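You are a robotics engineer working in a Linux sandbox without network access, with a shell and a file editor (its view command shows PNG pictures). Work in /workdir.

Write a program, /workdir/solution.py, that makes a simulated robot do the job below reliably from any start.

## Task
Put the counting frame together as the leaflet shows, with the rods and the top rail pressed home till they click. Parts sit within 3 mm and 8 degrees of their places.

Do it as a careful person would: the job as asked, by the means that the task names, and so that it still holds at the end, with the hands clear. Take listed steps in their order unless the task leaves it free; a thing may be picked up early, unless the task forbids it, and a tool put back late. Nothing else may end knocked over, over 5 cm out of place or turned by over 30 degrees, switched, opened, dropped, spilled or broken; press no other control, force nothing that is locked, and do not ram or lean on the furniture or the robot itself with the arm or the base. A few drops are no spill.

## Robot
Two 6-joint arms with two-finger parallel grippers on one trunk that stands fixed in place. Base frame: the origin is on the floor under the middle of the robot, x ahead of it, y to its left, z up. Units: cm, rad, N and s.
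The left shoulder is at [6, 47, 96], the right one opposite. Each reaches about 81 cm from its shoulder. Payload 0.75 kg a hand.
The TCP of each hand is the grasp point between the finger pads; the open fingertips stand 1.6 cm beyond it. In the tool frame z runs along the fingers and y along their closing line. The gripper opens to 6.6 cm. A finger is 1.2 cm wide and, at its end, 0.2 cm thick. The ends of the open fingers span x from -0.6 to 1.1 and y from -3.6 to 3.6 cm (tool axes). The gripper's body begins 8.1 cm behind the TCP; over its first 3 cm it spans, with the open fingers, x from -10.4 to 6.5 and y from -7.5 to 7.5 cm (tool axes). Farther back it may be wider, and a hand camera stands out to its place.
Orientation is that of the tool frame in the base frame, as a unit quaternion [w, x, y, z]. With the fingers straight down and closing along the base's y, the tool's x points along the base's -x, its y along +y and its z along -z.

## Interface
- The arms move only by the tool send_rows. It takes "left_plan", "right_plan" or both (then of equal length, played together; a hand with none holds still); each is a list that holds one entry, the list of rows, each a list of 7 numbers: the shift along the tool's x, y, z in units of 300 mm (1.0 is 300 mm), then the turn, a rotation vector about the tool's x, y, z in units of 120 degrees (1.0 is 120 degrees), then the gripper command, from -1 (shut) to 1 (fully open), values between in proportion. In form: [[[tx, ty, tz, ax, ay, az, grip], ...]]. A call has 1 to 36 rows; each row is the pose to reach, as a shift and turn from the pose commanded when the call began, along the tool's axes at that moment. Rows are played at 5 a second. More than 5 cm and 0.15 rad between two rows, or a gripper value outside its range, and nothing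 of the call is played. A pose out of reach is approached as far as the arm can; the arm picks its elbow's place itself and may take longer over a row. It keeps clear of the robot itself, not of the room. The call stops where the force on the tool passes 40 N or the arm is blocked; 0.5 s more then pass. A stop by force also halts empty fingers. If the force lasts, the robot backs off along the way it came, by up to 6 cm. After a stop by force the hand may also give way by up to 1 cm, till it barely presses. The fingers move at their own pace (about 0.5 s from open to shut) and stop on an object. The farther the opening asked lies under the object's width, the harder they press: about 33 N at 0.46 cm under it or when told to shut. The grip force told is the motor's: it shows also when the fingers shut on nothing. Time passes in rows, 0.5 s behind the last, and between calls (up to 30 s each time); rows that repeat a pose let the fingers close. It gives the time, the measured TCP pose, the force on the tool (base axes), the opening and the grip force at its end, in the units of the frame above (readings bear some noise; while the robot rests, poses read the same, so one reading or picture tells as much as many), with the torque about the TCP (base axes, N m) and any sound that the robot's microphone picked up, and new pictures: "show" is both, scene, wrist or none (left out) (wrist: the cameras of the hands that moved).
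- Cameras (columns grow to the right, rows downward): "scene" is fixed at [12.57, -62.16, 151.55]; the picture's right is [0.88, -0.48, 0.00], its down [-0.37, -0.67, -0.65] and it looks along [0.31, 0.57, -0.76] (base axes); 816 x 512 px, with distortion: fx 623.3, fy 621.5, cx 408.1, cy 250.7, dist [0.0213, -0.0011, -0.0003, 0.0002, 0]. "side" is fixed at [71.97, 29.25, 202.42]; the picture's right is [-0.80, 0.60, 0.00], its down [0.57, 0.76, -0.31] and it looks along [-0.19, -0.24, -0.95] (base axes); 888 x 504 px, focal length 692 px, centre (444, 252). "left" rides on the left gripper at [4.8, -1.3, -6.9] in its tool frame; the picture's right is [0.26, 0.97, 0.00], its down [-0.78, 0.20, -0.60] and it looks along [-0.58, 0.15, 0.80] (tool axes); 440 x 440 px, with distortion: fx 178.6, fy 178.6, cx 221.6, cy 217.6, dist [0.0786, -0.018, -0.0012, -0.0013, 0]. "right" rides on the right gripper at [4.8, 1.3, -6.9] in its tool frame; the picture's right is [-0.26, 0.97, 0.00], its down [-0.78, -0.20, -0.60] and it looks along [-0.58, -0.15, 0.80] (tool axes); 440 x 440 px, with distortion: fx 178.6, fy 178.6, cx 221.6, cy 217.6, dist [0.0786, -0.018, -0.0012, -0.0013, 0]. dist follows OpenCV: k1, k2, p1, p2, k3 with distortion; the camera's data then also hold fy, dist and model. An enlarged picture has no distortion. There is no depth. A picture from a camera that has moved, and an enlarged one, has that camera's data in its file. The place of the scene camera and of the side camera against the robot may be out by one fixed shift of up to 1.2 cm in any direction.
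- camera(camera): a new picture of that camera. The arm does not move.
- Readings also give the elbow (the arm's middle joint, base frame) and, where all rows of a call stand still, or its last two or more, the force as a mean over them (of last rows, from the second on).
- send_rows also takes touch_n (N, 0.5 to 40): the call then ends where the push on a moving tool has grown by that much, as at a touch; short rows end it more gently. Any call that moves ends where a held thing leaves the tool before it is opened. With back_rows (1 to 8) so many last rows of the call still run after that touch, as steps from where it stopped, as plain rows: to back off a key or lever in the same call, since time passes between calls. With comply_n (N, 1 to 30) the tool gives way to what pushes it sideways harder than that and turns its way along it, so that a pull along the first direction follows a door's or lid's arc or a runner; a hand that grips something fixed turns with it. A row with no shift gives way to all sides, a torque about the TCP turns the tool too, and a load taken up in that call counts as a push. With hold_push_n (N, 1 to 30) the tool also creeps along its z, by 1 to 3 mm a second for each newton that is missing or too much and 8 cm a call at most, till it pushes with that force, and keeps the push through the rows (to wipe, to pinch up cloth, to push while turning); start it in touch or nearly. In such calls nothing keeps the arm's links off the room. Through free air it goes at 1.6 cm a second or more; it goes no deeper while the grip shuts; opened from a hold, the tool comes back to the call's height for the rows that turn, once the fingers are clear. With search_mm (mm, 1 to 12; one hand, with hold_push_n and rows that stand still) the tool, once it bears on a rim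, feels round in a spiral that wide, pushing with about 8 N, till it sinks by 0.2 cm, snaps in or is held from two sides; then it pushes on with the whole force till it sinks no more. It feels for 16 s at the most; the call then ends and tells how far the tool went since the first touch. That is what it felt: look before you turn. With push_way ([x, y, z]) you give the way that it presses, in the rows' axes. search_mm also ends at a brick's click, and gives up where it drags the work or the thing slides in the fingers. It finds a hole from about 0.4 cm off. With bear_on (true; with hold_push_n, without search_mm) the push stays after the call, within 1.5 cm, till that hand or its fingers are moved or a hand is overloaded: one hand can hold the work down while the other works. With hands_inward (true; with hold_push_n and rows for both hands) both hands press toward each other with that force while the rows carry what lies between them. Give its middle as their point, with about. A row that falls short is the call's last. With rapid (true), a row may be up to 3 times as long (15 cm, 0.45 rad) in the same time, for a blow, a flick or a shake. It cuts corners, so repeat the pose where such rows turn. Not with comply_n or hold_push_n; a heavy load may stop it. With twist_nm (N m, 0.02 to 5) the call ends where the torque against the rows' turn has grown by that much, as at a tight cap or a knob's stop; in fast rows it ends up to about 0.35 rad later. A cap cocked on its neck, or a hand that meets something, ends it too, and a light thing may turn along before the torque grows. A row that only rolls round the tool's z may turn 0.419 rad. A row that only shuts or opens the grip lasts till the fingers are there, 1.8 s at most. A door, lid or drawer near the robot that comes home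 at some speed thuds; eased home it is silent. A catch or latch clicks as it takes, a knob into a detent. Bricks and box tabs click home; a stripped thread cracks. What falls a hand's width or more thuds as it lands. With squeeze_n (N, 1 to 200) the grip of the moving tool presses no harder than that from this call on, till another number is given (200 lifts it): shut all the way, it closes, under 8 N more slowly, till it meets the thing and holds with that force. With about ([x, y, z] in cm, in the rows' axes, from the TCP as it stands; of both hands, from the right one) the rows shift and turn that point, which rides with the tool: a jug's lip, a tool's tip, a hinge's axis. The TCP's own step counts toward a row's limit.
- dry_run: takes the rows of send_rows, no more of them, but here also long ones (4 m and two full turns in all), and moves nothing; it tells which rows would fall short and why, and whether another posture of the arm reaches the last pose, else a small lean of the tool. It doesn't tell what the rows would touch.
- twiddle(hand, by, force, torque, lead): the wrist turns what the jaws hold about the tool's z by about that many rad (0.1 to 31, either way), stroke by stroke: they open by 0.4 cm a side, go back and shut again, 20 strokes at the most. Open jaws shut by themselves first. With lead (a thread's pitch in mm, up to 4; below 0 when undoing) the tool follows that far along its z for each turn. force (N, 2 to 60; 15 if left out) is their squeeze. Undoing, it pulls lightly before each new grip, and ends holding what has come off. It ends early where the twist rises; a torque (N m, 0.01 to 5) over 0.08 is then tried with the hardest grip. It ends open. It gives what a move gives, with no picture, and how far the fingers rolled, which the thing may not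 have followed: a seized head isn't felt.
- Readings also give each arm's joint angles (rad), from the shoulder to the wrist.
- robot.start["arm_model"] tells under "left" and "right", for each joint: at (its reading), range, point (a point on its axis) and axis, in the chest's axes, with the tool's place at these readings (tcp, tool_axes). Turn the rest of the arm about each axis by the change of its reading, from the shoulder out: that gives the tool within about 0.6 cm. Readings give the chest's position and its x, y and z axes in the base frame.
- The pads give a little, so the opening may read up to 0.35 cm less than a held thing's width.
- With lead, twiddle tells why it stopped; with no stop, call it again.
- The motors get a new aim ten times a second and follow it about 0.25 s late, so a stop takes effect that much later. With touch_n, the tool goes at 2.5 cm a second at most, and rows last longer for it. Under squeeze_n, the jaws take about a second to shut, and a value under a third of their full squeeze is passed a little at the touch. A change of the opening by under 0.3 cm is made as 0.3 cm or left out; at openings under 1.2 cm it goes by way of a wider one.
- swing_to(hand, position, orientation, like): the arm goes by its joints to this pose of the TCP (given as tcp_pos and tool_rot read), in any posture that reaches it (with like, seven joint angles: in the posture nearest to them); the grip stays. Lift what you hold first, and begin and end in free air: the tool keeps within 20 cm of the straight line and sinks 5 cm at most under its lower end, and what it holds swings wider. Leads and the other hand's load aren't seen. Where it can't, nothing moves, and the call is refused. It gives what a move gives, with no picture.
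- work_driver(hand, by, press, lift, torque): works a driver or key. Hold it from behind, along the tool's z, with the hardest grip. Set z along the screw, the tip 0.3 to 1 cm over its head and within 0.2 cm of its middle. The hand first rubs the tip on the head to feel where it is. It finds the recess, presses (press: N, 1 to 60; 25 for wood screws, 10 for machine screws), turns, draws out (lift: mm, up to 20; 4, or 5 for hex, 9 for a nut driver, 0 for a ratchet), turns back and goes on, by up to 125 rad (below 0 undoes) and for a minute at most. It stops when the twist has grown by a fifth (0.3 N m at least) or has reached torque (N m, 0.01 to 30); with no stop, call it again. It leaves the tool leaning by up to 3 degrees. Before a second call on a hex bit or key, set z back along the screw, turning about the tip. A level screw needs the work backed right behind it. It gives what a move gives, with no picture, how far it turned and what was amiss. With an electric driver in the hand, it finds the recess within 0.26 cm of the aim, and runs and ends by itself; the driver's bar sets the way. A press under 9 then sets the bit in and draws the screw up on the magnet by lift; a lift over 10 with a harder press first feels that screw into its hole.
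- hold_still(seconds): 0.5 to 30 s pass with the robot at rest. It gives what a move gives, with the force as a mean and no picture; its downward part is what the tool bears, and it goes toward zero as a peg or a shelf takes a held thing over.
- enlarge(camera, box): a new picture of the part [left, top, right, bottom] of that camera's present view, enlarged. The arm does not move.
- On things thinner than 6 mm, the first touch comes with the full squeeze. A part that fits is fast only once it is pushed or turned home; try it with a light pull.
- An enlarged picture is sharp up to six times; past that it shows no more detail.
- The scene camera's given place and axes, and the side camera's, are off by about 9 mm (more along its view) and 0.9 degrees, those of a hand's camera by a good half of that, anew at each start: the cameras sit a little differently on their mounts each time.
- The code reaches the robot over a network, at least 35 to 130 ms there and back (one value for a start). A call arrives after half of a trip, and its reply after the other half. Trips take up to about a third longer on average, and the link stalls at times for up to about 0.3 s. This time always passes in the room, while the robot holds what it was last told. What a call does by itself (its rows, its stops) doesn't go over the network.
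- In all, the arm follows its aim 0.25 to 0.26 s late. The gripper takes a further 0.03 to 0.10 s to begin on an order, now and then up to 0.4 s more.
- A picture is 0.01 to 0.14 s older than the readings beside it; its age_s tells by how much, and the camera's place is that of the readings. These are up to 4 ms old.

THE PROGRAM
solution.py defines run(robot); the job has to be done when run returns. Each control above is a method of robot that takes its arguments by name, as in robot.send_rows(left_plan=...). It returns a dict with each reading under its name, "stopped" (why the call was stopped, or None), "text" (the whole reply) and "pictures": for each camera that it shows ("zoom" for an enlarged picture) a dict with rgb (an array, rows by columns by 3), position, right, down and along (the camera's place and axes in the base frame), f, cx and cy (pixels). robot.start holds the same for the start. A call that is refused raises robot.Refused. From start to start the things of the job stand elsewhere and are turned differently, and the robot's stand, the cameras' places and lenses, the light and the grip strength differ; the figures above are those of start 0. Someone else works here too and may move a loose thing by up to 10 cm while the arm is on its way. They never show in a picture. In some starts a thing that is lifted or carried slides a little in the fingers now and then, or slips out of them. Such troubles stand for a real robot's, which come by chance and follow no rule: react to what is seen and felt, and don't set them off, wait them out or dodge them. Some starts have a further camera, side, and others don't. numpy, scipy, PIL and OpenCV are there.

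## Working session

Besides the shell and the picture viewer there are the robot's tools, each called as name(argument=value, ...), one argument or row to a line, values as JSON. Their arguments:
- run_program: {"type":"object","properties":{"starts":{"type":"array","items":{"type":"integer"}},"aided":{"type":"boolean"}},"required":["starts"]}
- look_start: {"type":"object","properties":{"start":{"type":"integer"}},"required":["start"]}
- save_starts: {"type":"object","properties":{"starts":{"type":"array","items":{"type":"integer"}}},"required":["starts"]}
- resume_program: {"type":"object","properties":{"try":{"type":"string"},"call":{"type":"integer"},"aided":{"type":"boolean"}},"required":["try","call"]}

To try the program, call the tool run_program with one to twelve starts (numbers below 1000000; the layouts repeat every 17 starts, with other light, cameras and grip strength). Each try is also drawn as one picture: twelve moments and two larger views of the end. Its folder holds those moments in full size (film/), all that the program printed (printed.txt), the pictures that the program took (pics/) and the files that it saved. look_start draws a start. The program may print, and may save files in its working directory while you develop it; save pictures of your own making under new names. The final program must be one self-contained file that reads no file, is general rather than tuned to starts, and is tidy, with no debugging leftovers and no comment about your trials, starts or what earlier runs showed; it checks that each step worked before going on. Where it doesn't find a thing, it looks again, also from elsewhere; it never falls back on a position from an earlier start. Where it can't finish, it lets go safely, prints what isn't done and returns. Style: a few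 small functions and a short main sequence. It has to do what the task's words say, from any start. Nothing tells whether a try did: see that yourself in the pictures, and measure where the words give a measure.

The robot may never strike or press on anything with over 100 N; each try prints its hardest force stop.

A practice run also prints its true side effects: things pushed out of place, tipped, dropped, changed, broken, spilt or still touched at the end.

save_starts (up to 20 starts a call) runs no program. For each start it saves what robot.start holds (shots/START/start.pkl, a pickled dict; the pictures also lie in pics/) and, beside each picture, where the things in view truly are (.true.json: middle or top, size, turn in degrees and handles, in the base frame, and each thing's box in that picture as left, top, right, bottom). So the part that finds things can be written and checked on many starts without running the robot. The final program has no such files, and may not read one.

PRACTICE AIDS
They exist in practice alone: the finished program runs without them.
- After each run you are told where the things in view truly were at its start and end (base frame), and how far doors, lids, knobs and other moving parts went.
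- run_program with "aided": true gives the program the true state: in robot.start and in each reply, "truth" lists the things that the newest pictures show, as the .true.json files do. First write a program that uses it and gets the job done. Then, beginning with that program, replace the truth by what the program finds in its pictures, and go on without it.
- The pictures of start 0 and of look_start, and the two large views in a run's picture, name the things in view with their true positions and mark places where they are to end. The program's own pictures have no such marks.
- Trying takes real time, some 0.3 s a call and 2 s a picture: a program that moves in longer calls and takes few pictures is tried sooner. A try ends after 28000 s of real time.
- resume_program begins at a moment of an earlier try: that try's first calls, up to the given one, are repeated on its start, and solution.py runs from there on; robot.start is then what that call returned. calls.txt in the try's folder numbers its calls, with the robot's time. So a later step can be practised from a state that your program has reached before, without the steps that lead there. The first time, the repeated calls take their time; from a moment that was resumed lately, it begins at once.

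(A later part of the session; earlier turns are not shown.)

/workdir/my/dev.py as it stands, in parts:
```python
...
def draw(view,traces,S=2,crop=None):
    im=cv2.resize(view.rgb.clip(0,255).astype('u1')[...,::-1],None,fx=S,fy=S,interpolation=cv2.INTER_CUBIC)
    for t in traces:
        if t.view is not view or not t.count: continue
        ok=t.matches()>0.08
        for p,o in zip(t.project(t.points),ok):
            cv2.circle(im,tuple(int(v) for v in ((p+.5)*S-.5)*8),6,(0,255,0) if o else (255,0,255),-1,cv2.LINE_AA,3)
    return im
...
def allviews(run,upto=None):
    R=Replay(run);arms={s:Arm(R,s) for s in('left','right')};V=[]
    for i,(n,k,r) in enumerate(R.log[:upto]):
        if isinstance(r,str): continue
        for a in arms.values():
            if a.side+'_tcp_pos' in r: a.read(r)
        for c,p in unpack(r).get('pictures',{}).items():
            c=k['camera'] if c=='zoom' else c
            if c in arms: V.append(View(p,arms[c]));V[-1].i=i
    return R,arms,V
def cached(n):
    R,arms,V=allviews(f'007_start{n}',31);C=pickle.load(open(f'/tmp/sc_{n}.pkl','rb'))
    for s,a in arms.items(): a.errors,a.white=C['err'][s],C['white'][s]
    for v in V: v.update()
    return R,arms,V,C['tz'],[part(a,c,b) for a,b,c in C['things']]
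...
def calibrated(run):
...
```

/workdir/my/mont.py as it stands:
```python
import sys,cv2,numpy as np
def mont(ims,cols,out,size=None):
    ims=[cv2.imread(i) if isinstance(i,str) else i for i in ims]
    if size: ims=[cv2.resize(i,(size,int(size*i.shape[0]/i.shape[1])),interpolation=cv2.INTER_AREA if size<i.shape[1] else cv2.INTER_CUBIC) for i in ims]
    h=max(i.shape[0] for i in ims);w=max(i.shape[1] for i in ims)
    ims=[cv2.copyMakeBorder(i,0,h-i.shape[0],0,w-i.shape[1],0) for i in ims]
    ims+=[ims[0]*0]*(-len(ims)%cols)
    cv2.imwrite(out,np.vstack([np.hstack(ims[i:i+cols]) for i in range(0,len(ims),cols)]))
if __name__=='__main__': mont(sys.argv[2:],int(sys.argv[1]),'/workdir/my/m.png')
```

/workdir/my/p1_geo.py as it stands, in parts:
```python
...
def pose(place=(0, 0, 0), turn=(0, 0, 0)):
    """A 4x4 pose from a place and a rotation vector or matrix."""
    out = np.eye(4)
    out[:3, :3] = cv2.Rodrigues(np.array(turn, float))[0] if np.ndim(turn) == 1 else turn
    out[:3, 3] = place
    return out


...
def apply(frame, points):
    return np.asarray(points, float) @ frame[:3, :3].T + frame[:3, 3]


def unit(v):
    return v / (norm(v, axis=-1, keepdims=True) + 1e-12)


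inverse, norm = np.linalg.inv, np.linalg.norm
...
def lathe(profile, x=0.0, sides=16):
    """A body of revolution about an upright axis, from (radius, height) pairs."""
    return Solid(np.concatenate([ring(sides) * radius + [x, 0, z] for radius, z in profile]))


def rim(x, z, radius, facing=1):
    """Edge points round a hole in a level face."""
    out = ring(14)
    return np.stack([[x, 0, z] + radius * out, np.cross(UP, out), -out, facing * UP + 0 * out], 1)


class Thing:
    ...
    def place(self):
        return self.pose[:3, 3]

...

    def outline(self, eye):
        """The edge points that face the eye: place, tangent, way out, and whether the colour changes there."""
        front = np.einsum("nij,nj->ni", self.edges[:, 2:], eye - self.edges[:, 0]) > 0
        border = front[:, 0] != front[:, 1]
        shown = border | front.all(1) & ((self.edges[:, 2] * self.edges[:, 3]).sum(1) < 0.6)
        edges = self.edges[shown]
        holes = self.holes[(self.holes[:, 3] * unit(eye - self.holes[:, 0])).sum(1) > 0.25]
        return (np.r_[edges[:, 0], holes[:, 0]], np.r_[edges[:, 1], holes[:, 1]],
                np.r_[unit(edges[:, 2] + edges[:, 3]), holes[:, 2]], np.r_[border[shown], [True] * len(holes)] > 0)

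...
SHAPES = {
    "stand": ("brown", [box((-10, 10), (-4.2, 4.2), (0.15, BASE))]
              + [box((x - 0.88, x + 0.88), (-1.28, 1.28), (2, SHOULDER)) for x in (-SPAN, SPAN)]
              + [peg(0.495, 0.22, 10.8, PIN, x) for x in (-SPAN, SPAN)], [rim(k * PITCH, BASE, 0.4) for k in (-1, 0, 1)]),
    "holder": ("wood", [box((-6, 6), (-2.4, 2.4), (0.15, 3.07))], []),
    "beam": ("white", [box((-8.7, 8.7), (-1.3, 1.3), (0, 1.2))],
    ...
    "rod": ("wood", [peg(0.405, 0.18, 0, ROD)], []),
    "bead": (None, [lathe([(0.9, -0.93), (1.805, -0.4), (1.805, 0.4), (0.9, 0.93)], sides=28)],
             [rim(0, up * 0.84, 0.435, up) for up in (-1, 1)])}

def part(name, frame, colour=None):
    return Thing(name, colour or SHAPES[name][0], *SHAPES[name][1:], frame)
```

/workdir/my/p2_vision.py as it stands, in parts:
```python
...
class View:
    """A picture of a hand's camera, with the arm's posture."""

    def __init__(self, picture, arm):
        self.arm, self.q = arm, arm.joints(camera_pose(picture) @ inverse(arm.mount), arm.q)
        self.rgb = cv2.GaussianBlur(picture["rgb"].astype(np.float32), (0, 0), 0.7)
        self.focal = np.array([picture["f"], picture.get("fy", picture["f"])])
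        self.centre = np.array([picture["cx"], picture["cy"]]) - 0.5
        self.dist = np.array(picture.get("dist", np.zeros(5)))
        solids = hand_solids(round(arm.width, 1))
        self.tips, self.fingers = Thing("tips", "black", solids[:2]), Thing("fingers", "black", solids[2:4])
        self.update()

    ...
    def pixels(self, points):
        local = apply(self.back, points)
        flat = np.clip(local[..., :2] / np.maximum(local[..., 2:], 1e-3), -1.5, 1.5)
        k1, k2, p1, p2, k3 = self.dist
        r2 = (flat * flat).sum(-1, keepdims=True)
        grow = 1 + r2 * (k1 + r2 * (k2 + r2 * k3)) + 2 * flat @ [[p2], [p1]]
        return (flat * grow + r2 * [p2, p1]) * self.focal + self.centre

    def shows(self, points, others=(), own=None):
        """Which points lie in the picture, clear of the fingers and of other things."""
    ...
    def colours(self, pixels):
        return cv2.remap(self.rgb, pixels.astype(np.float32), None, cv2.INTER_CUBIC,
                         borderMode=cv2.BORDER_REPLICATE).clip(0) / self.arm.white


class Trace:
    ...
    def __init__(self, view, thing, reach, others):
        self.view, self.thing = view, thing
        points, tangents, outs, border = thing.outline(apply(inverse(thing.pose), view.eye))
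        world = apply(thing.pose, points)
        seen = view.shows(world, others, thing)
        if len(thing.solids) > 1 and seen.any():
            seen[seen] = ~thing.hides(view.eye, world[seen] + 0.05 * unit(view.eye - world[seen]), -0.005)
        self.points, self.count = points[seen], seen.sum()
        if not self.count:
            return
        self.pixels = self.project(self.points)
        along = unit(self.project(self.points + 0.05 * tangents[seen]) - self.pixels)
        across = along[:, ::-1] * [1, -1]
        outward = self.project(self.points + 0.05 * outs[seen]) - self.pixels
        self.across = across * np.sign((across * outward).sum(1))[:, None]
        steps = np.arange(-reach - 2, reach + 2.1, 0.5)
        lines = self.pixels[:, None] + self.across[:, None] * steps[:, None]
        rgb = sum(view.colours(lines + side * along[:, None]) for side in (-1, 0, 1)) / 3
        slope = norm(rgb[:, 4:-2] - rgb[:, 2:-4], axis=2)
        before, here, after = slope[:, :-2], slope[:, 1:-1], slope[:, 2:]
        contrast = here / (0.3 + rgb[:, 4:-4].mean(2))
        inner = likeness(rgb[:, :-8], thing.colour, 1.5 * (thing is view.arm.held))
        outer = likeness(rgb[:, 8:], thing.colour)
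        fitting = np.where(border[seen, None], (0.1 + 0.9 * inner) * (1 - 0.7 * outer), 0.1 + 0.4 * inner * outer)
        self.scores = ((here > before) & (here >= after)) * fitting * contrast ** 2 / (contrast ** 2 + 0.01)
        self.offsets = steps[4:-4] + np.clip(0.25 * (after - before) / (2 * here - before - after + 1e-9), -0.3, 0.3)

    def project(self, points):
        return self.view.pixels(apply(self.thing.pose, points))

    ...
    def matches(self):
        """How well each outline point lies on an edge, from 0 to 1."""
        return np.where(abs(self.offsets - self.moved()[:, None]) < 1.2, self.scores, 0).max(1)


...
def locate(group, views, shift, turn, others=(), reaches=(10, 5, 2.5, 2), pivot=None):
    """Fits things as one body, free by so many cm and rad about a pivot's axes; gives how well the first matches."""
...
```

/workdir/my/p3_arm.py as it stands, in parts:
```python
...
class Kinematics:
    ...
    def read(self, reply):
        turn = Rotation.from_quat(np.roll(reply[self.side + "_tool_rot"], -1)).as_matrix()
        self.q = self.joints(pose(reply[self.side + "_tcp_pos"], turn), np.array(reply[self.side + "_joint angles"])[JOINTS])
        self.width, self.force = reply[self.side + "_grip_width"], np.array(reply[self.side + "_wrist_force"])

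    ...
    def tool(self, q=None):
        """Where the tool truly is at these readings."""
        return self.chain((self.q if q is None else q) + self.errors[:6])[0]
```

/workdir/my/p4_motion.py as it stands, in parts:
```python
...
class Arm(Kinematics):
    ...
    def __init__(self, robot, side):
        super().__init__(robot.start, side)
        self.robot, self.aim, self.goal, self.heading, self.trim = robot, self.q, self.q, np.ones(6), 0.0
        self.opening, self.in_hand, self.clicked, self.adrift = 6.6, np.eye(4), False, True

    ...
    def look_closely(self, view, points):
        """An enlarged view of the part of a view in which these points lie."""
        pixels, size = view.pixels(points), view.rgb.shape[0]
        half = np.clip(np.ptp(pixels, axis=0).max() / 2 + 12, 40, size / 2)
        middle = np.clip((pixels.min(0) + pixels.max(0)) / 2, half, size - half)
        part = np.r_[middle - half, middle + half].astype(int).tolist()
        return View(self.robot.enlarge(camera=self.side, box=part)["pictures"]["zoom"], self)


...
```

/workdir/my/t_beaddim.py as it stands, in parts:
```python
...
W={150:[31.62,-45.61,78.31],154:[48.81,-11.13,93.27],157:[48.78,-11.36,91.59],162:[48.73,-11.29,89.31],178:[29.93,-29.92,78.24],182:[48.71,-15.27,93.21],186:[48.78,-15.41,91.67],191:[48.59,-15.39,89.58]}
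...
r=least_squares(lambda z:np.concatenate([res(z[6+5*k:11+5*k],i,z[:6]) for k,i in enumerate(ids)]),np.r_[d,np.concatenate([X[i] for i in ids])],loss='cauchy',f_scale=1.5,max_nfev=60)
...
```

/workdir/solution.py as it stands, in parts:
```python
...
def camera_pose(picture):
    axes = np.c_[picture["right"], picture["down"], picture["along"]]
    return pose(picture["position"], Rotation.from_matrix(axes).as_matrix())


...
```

```bash
cd /workdir/my
cat >> t_beaddim.py <<'E'
pickle.dump({i:pose(np.array(W[i])+x[:3],[x[3],x[4],0]) for i,x in zip(ids,r.x[6:].reshape(-1,5))},open('/tmp/beadtrue.pkl','wb'))
E
python t_beaddim.py >/dev/null
python - <<'E'
import re
s=open('p1_geo.py').read()
s=s.replace("lathe([(0.9, -0.93), (1.805, -0.4), (1.805, 0.4), (0.9, 0.93)], sides=28)","lathe([(0.945, -0.93), (1.805, -0.4), (1.805, 0.4), (0.945, 0.93)], sides=28)")
s=s.replace("[rim(0, up * 0.84, 0.435, up) for up in (-1, 1)]","[rim(0, up * 0.93, 0.57, up) for up in (-1, 1)]")
s=s.replace(".sum(1) < 0.6)",".sum(1) < 0.87)")
open('p1_geo.py','w').write(s)
E
cat > t_held.py <<'E'
from dev import *
R,arms,V,tz,things=calibrated('014_start10');T=pickle.load(open('/tmp/beadtrue.pkl','rb'))
for name,stages in dict(old=[(0,(20,10,5,3,2))],wide=[(0,(40,24,12,6,3,2))],both=[(1,(8,5,3,2)),(0,(16,8,4,2))],three=[(1,(8,5,3,2)),(0,(24,16,8,4,2))]).items():
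    rng=np.random.default_rng(0);E=[];M=[];t0=time.time()
    for i,P in T.items():
        for k in range(6):
            v=V[i];b=part('bead',v.tool@pose(rng.normal(size=3)*[.2,.03,.2])@inverse(v.tool)@P@pose(turn=v.tool[:3,1]*rng.normal()*.05),'yellow');v.arm.held=b
            for back,re in stages:
                w=V[i-back];b.pose=w.tool@inverse(v.tool)@b.pose
                m=locate([b],[w],(0.2,0.05,0.2),(0.02,0.05,0.02),(),re,w.tool);b.pose=v.tool@inverse(w.tool)@b.pose
            E.append(norm(b.place-P[:3,3]));M.append(m)
    print(name,np.percentile(E,[50,75,90,100]),np.percentile(M,[0,25,50,100]),time.time()-t0)
mont([draw(v,locate.traces)[::-1,::-1]],1,'m.png')
E
python t_held.py
```

```text
old [0.13  0.23  0.374 0.591] [0.028 0.15  0.185 0.284] 0.8245093822479248
wide [0.184 0.23  0.287 0.721] [0.035 0.181 0.193 0.285] 1.2535357475280762
both [0.197 0.26  0.363 0.551] [0.06  0.185 0.225 0.282] 1.1311872005462646
three [0.199 0.258 0.389 0.859] [0.057 0.185 0.217 0.283] 1.4030537605285645
```

```bash
cd /workdir/my; cat > t_held2.py <<'E'
from dev import *
R,arms,V,tz,things=calibrated('014_start10');T=pickle.load(open('/tmp/beadtrue.pkl','rb'));ims=[]
for i in (150,154,182,191):
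    v=V[i];b=part('bead',T[i],'yellow');v.arm.held=b
    m=locate([b],[v],(0.2,0.05,0.2),(0.02,0.05,0.02),(),(5,3,2),v.tool);print(m,b.place-T[i][:3,3],apply(inverse(v.tool),b.place))
    im=draw(v,[],2);t=locate.traces[0]
    for p,o in zip(t.project(t.points),t.matches()): cv2.circle(im,tuple(int(v) for v in ((p+.5)*2-.5)*8),24,(255-int(min(1,o*2)*255),int(min(1,o*2)*255),0),-1,cv2.LINE_AA,3)
    ims.append(cv2.resize(im[::-1,::-1],None,fx=.7,fy=.7,interpolation=cv2.INTER_AREA))
mont(ims,2,'m.png')
E
python t_held2.py
```

```text
0.2824458627221208 [-0.002  0.024  0.012] [0.469 0.031 0.779]
0.18035701787016126 [-0.024 -0.015  0.016] [0.483 0.04  0.763]
0.18571142429091028 [-0.028 -0.017  0.016] [0.76  0.036 0.725]
0.1586195862092769 [-0.031 -0.024  0.02 ] [0.764 0.038 0.717]
```

View /workdir/my/m.png

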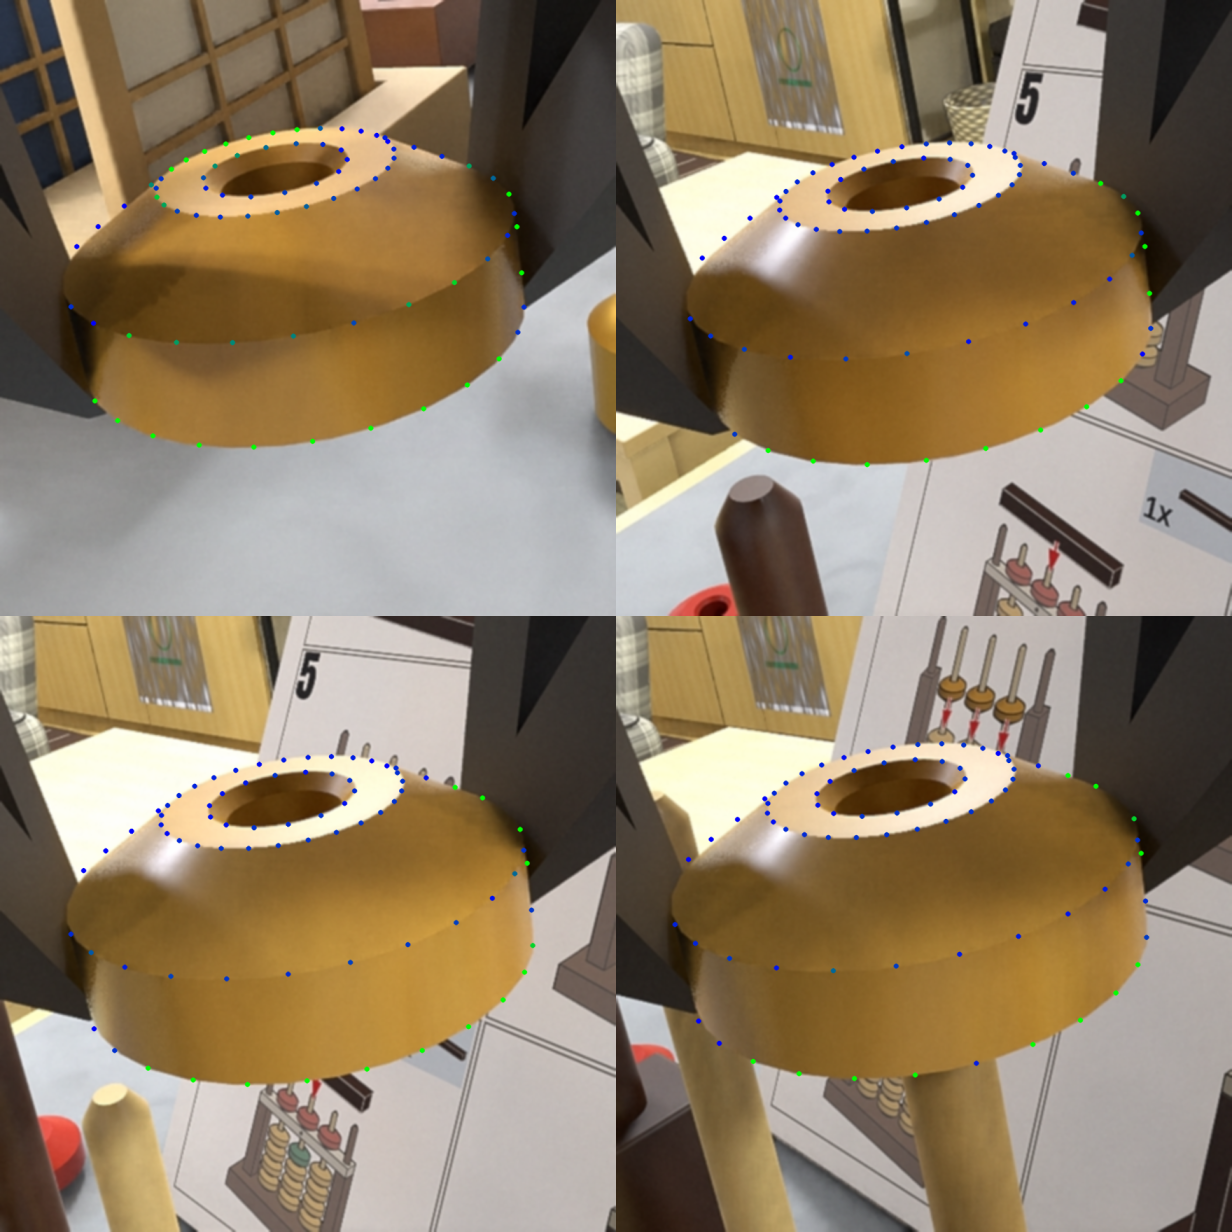

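```bash
cd /workdir/my; python - <<'E'
s=open('p2_vision.py').read()
s=s.replace("""    def __init__(self, picture, arm):
        self.arm, self.q = arm,""","""    def __init__(self, picture, arm, enlarged=False):
        self.enlarged = enlarged
        self.arm, self.q = arm,""")
s=s.replace("""        self.scores = ((here""","""        fitting = 0.7 + 0.3 * fitting if view.enlarged else fitting
        self.scores = ((here""")
open('p2_vision.py','w').write(s)
s=open('p4_motion.py').read()
s=s.replace("""["pictures"]["zoom"], self)""","""["pictures"]["zoom"], self, True)""")
open('p4_motion.py','w').write(s)
s=open('dev.py').read()
s=s.replace("""            c=k['camera'] if c=='zoom' else c
            if c in arms: V.append(View(p,arms[c]))""","""            z=c=='zoom';c=k['camera'] if z else c
            if c in arms: V.append(View(p,arms[c],z))""")
open('dev.py','w').write(s)
E
cat > t_held.py <<'E'
from dev import *
R,arms,V,tz,things=calibrated('014_start10');T=pickle.load(open('/tmp/beadtrue.pkl','rb'))
S1=[(0,0)];S5=S1+[(.3,0),(-.3,0),(0,.3),(0,-.3)];S9=list(product((0,-.3,.3),repeat=2))
for name,(S,re) in dict(old=(S1,(20,10,5,3,2)),wide=(S1,(40,24,12,6,3,2)),s5=(S5,(20,10,5,3,2)),s9=(S9,(16,8,4,2)),s9b=(S9,(20,14,10,5,3,2))).items():
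    rng=np.random.default_rng(0);E=[];M=[];t0=time.time()
    for i,P in T.items():
        for k in range(6):
            v=V[i];b=part('bead',v.tool@pose(rng.normal(size=3)*[.25,.03,.25])@inverse(v.tool)@P@pose(turn=v.tool[:3,1]*rng.normal()*.07),'yellow');v.arm.held=b;g=b.pose;res=[]
            for x,z in S:
                b.pose=v.tool@pose([x,0,z])@inverse(v.tool)@g
                res.append((locate([b],[v],(0.2,0.05,0.2),(0.02,0.08,0.02),(),re,v.tool),b.pose))
            m,b.pose=max(res,key=lambda p:p[0])
            E.append(norm(b.place-P[:3,3]));M.append(m)
    print(name,np.percentile(E,[50,75,90,100]),np.percentile(M,[0,10,25,50,100]),time.time()-t0)
E
python t_held.py
```

```text
old [0.049 0.19  0.421 0.934] [0.074 0.122 0.148 0.479 0.556] 0.840928316116333
wide [0.044 0.048 0.374 0.889] [0.109 0.13  0.474 0.485 0.56 ] 1.3311913013458252
s5 [0.043 0.048 0.055 0.806] [0.126 0.378 0.481 0.5   0.56 ] 3.8942127227783203
s9 [0.043 0.046 0.047 0.807] [0.179 0.472 0.484 0.496 0.564] 5.694223403930664
s9b [0.04  0.045 0.051 0.057] [0.463 0.48  0.485 0.506 0.56 ] 8.053387880325317
```

```bash
cd /workdir/my; python - <<'E'
s=open('p1_geo.py').read()
s=s.replace("def outline(self, eye):","def outline(self, eye, fine):").replace(".sum(1) < 0.87)",".sum(1) < (0.87 if fine else 0.6))")
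open('p1_geo.py','w').write(s)
s=open('p2_vision.py').read()
s=s.replace("thing.outline(apply(inverse(thing.pose), view.eye))","thing.outline(apply(inverse(thing.pose), view.eye), view.enlarged)")
open('p2_vision.py','w').write(s)
E
cat > t_rim.py <<'E'
from dev import *
R,arms,V,tz,things=calibrated('014_start10');T=pickle.load(open('/tmp/beadtrue.pkl','rb'))
S=[v for i,v in V.items() if i<=32];blocks=[t for t in things if t.name not in('bead','rod')]
for z,r in((.84,.435),(.87,.5),(.93,.57)):
    SHAPES['bead']=(None,SHAPES['bead'][1],[rim(0,u*z,r,u) for u in(-1,1)])
    m=[locate([part('bead',t.pose,t.colour)],S,(.3,.3,0),0,blocks,(3,2)) for t in things if t.name=='bead'];print(r,np.sort(m).round(2))
    for i,p in((142,(31.5,-45.7)),(145,(31.5,-45.7)),(170,(29.9,-29.8)),(173,(29.9,-29.8))):
        t=min(things,key=lambda t:norm(t.place[:2]-p));b=part('bead',t.pose,t.colour);print('  ',round(locate([b],[V[i]],(.3,.3,.1),0,(),(16,8,4,2,2)),2),b.place,end='')
    print()
    E=[];M=[]
    for i,P in T.items():
        v=V[i];b=part('bead',P,'yellow');v.arm.held=b;M.append(locate([b],[v],(0.2,0.05,0.2),(0.02,0.08,0.02),(),(10,5,3,2),v.tool));E.append(b.place-P[:3,3])
    print(np.mean(M),np.mean(E,0),np.std(E,0))
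E
python t_rim.py; R=../runs/014_start10/v; python mont.py 2 $R/004.jpg $R/008.jpg; python -c "
import cv2;i=cv2.imread('m.png');cv2.imwrite('m.png',cv2.resize(i,None,fx=.7,fy=.7,interpolation=cv2.INTER_AREA))"
```

```text
0.435 [0.41 0.41 0.43 0.43 0.45 0.45 0.45 0.48 0.53 0.54 0.54 0.57 0.57 0.58 0.62]
   0.49 [ 31.822 -45.456  73.922]   0.43 [ 31.806 -45.448  73.869]   0.5 [ 30.172 -29.68   73.907]   0.46 [ 30.159 -29.662  73.898]
0.429303722553097 [-0.019 -0.015  0.016] [0.009 0.017 0.004]
0.5 [0.4  0.41 0.43 0.43 0.44 0.45 0.46 0.47 0.53 0.53 0.54 0.57 0.57 0.58 0.62]
   0.45 [ 31.822 -45.46   73.921]   0.42 [ 31.818 -45.473  73.84 ]   0.48 [ 30.17  -29.676  73.906]   0.42 [ 30.152 -29.659  73.899]
0.4103092405998673 [-0.021 -0.016  0.018] [0.01  0.018 0.003]
0.57 [0.38 0.4  0.4  0.41 0.42 0.44 0.44 0.44 0.5  0.51 0.52 0.52 0.55 0.56 0.56]
   0.41 [ 31.814 -45.448  73.939]   0.34 [ 31.8   -45.441  73.879]   0.45 [ 30.165 -29.687  73.923]   0.38 [ 30.154 -29.669  73.907]
0.5039609665809032 [-0.021 -0.018  0.019] [0.009 0.019 0.003]
```

View /workdir/my/m.png

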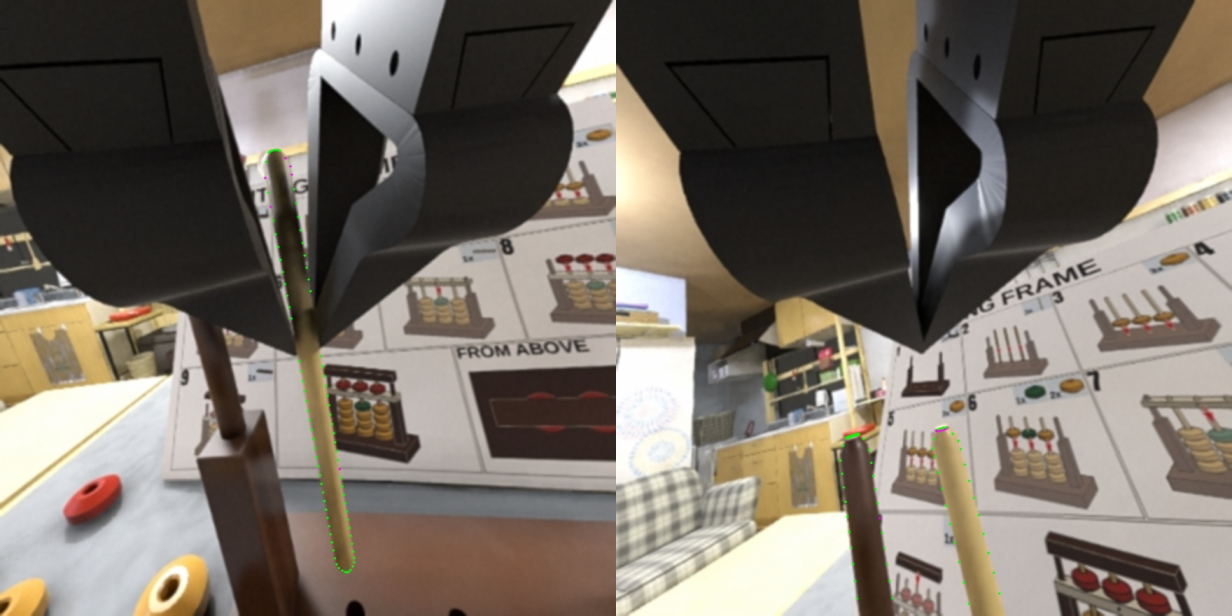

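```bash
cd /workdir/my; sed -i 's/\[rim(0, up \* 0.93, 0.57, up) for up in (-1, 1)\]/[rim(0, up * 0.84, 0.435, up) for up in (-1, 1)]/' p1_geo.py; python t_held.py | tail -3
cat > t_dot.py <<'E'
from dev import *
ims=[]
for n in (0,5,10,16):
    R,arms,V,tz,things=calibrated(f'007_start{n}')
    b=next(t for t in things if t.name=='beam')
    for s in(1,-1):
        p=apply(b.pose,[0,1.3*s,.6]);nrm=b.pose[:3,1]*s
        v=max(V.values(),key=lambda v:(unit(v.eye-p)@nrm)/norm(v.eye-p)*v.shows(p[None])[0])
        g=np.stack(np.meshgrid(np.linspace(-9,9,450),[1.3*s],np.linspace(2,-1,75),indexing='ij'),-1)[:,0].transpose(1,0,2)
        im=(v.colours(v.pixels(apply(b.pose,g)))*v.arm.white).clip(0,255).astype('u1')[...,::-1].copy()
        cv2.putText(im,'%d nx%.1f cos%.2f'%(n,nrm[0],unit(v.eye-p)@nrm),(0,12),0,.45,(0,0,255));ims.append(im)
mont(ims,2,'m.png')
E
python t_dot.py
```

```text
s5 [0.038 0.043 0.086 0.81 ] [0.125 0.337 0.4   0.428 0.487] 3.4533307552337646
s9 [0.035 0.042 0.045 0.815] [0.187 0.397 0.411 0.43  0.488] 4.66975474357605
s9b [0.035 0.043 0.046 0.048] [0.392 0.399 0.404 0.43  0.487] 6.4265546798706055Traceback (most recent call last):
  File "/workdir/my/t_dot.py", line 4, in <module>
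    R,arms,V,tz,things=calibrated(f'007_start{n}')
                       ~~~~~~~~~~^^^^^^^^^^^^^^^^^
  File "/workdir/my/dev.py", line 65, in calibrated
    b=Bench(Replay(run));b.survey();pickle.dump(dict(err={a.side:a.errors for a in b.arms},white={a.side:a.white for a in b.arms},table=b.table,things=[(t.name,t.colour,t.pose) for t in b.things]),open(f,'wb'))
                         ~~~~~~~~^^
  File "p6_bench.py", line 98, in survey
    views = {arm: self.look_round(arm) for arm in self.arms[::-1]}
                  ~~~~~~~~~~~~~~~^^^^^
  File "p6_bench.py", line 91, in look_round
    self.travel(arm, arm.posture(facing(*spot)))
    ~~~~~~~~~~~^^^^^^^^^^^^^^^^^^^^^^^^^^^^^^^^^
  File "p6_bench.py", line 63, in travel
    self.park()
    ~~~~~~~~~^^
  File "p6_bench.py", line 85, in park
    self.travel(self.active, self.active.posture(facing(*PARK[self.active.side])))
    ~~~~~~~~~~~^^^^^^^^^^^^^^^^^^^^^^^^^^^^^^^^^^^^^^^^^^^^^^^^^^^^^^^^^^^^^^^^^^^
  File "p6_bench.py", line 80, in travel
    if not arm.swing(q):
           ~~~~~~~~~^^^
  File "p4_motion.py", line 59, in swing
    return self.follow(np.linspace(self.goal, goal, int(12 * max(map(self.row_count, way, way[1:]))) + 2)[1:])
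           ~~~~~~~~~~~^^^^^^^^^^^^^^^^^^^^^^^^^^^^^^^^^^^^^^^^^^^^^^^^^^^^^^^^^^^^^^^^^^^^^^^^^^^^^^^^^^^^^^^^
  File "p4_motion.py", line 77, in follow
    return all(self.send(aims[k:k + 36], goals[-1]) for k in range(1, len(aims), 36))
  File "p4_motion.py", line 77, in <genexpr>
    return all(self.send(aims[k:k + 36], goals[-1]) for k in range(1, len(aims), 36))
               ~~~~~~~~~^^^^^^^^^^^^^^^^^^^^^^^^^^^
  File "p4_motion.py", line 83, in send
    return self.arrive(self.robot.send_rows(**{self.side + "_plan": [rows.tolist()]}), aims[-1], goal)
                       ~~~~~~~~~~~~~~~~~~~~^^^^^^^^^^^^^^^^^^^^^^^^^^^^^^^^^^^^^^^^^^
  File "/workdir/my/dev.py", line 39, in call
    if n!=name: raise Done(f'diverged at {s.i}: {name} vs {n}')
                ^^^^^^^^^^^^^^^^^^^^^^^^^^^^^^^^^^^^^^^^^^^^^^^
dev.Done: diverged at 1: send_rows vs swing_to
```

View /workdir/my/m.png

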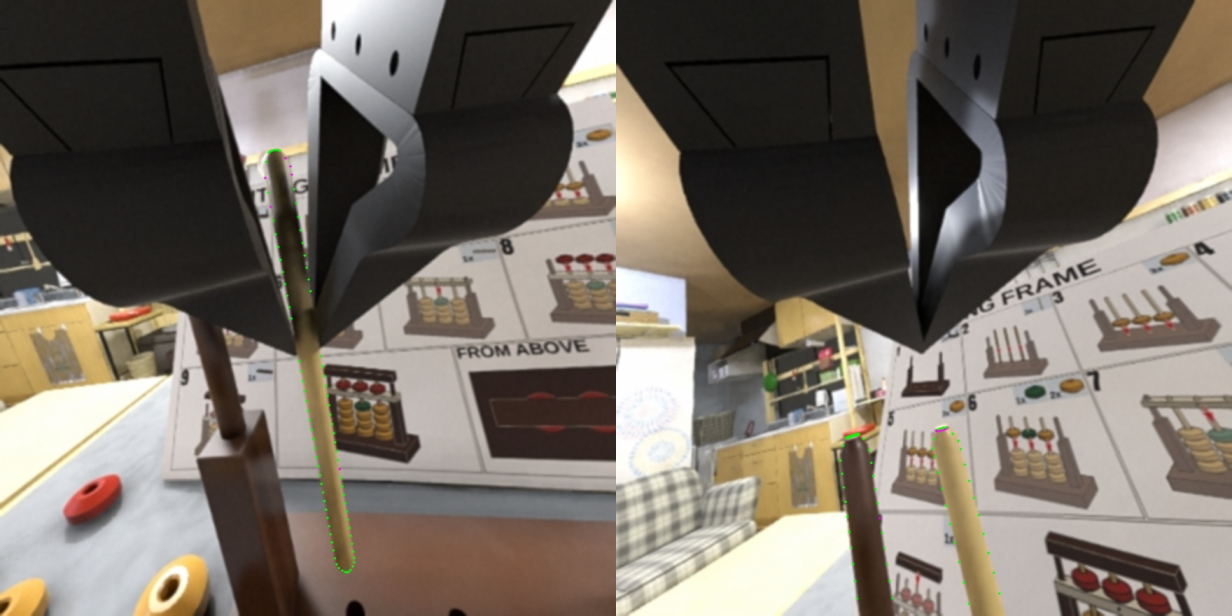

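```bash
cd /workdir/my; sed -i "s/R,arms,V,tz,things=calibrated(f'007_start{n}')/R,arms,V,tz,things=cached(n)/; s/V.values()/V/" t_dot.py; python t_dot.py
```

```text
(no output)
```

View /workdir/my/m.png

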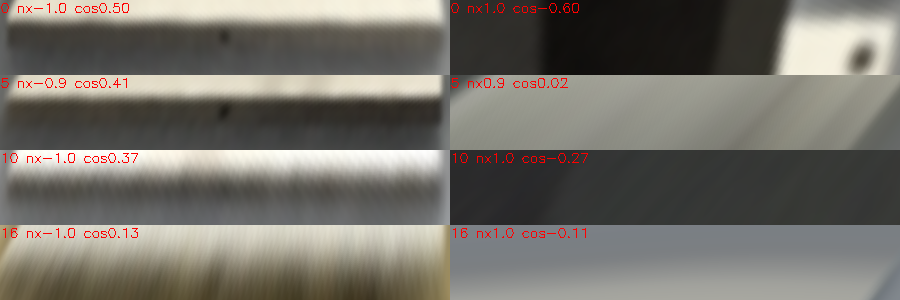

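```bash
cd /workdir/my; python - <<'E'
from dev import *
R,arms,V,tz,things=cached(0);p=R.start['pictures']['side'];b=next(t for t in things if t.name=='beam');print(b.place)
l=apply(inverse(camera_pose(p)),b.place);px=l[:2]/l[2]*p['f']+[p['cx'],p['cy']];print(px)
open('../solution.py','w').write(f'''
import cv2
def run(robot):
    r=robot.enlarge(camera="side",box=[{int(px[0])-60},{int(px[1])-45},{int(px[0])+60},{int(px[1])+45}])
    cv2.imwrite("dot.png",r["pictures"]["zoom"]["rgb"][...,::-1])
''')
E
```

```text
[46.331 -6.39  73.198]
[438.403 241.694]
```

run_program(
  starts=[0],
  aided=true,
)

```text
start 0: the program ran to its end; ended at 0 s after 1 calls; force stops 0; side effects: none; picture: runs/015_start0/film.png
truly, at the start (base frame, cm): counting frame stand middle [57.3, -9.2, 81.6], turned -93.0 degrees; yellow counting bead middle [44.4, 18.6, 73.9], turned -119.0 degrees; yellow counting bead middle [45.3, -37.6, 73.9], turned 52.0 degrees; yellow counting bead middle [67.2, 17.1, 73.9], turned -35.0 degrees; yellow counting bead middle [48.3, 10.8, 73.9], turned 10.0 degrees; red counting bead middle [37.8, 17.2, 73.9], turned -117.0 degrees; yellow counting bead middle [37.3, -36.8, 73.9], turned 148.0 degrees; yellow counting bead middle [50.9, 20.0, 73.9], turned 98.0 degrees; yellow counting bead middle [35.1, 1.2, 73.9], turned -91.0 degrees; green counting bead middle [47.7, -19.9, 73.9], turned -71.0 degrees; red counting bead middle [46.4, -30.2, 73.9], turned 177.0 degrees; yellow counting bead middle [34.2, -10.0, 73.9], turned 30.0 degrees; yellow counting bead middle [41.2, 7.5, 73.9], turned 64.0 degrees; yellow counting bead middle [56.1, -24.1, 73.9], turned 21.0 degrees; yellow counting bead middle [39.2, -25.3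, 73.9], turned 156.0 degrees; red counting bead middle [58.4, 11.2, 73.9], turned 111.0 degrees
truly, at the end (base frame, cm): counting frame stand middle [57.3, -9.2, 81.6], turned -93.0 degrees; yellow counting bead middle [44.4, 18.6, 73.9], turned -119.0 degrees; yellow counting bead middle [45.3, -37.6, 73.9], turned 52.0 degrees; yellow counting bead middle [67.2, 17.1, 73.9], turned -35.0 degrees; yellow counting bead middle [48.3, 10.8, 73.9], turned 10.0 degrees; red counting bead middle [37.8, 17.2, 73.9], turned -117.0 degrees; yellow counting bead middle [37.3, -36.8, 73.9], turned 148.0 degrees; yellow counting bead middle [50.9, 20.0, 73.9], turned 98.0 degrees; yellow counting bead middle [35.1, 1.2, 73.9], turned -91.0 degrees; green counting bead middle [47.7, -19.9, 73.9], turned -71.0 degrees; red counting bead middle [46.4, -30.2, 73.9], turned 177.0 degrees; yellow counting bead middle [34.2, -10.0, 73.9], turned 30.0 degrees; yellow counting bead middle [41.2, 7.5, 73.9], turned 64.0 degrees; yellow counting bead middle [56.1, -24.1, 73.9], turned 21.0 degrees; yellow counting bead middle [39.2, -25.3, 73.9], turned 156.0 degrees; red counting bead middle [58.4, 11.2, 73.9], turned 111.0 degrees
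```

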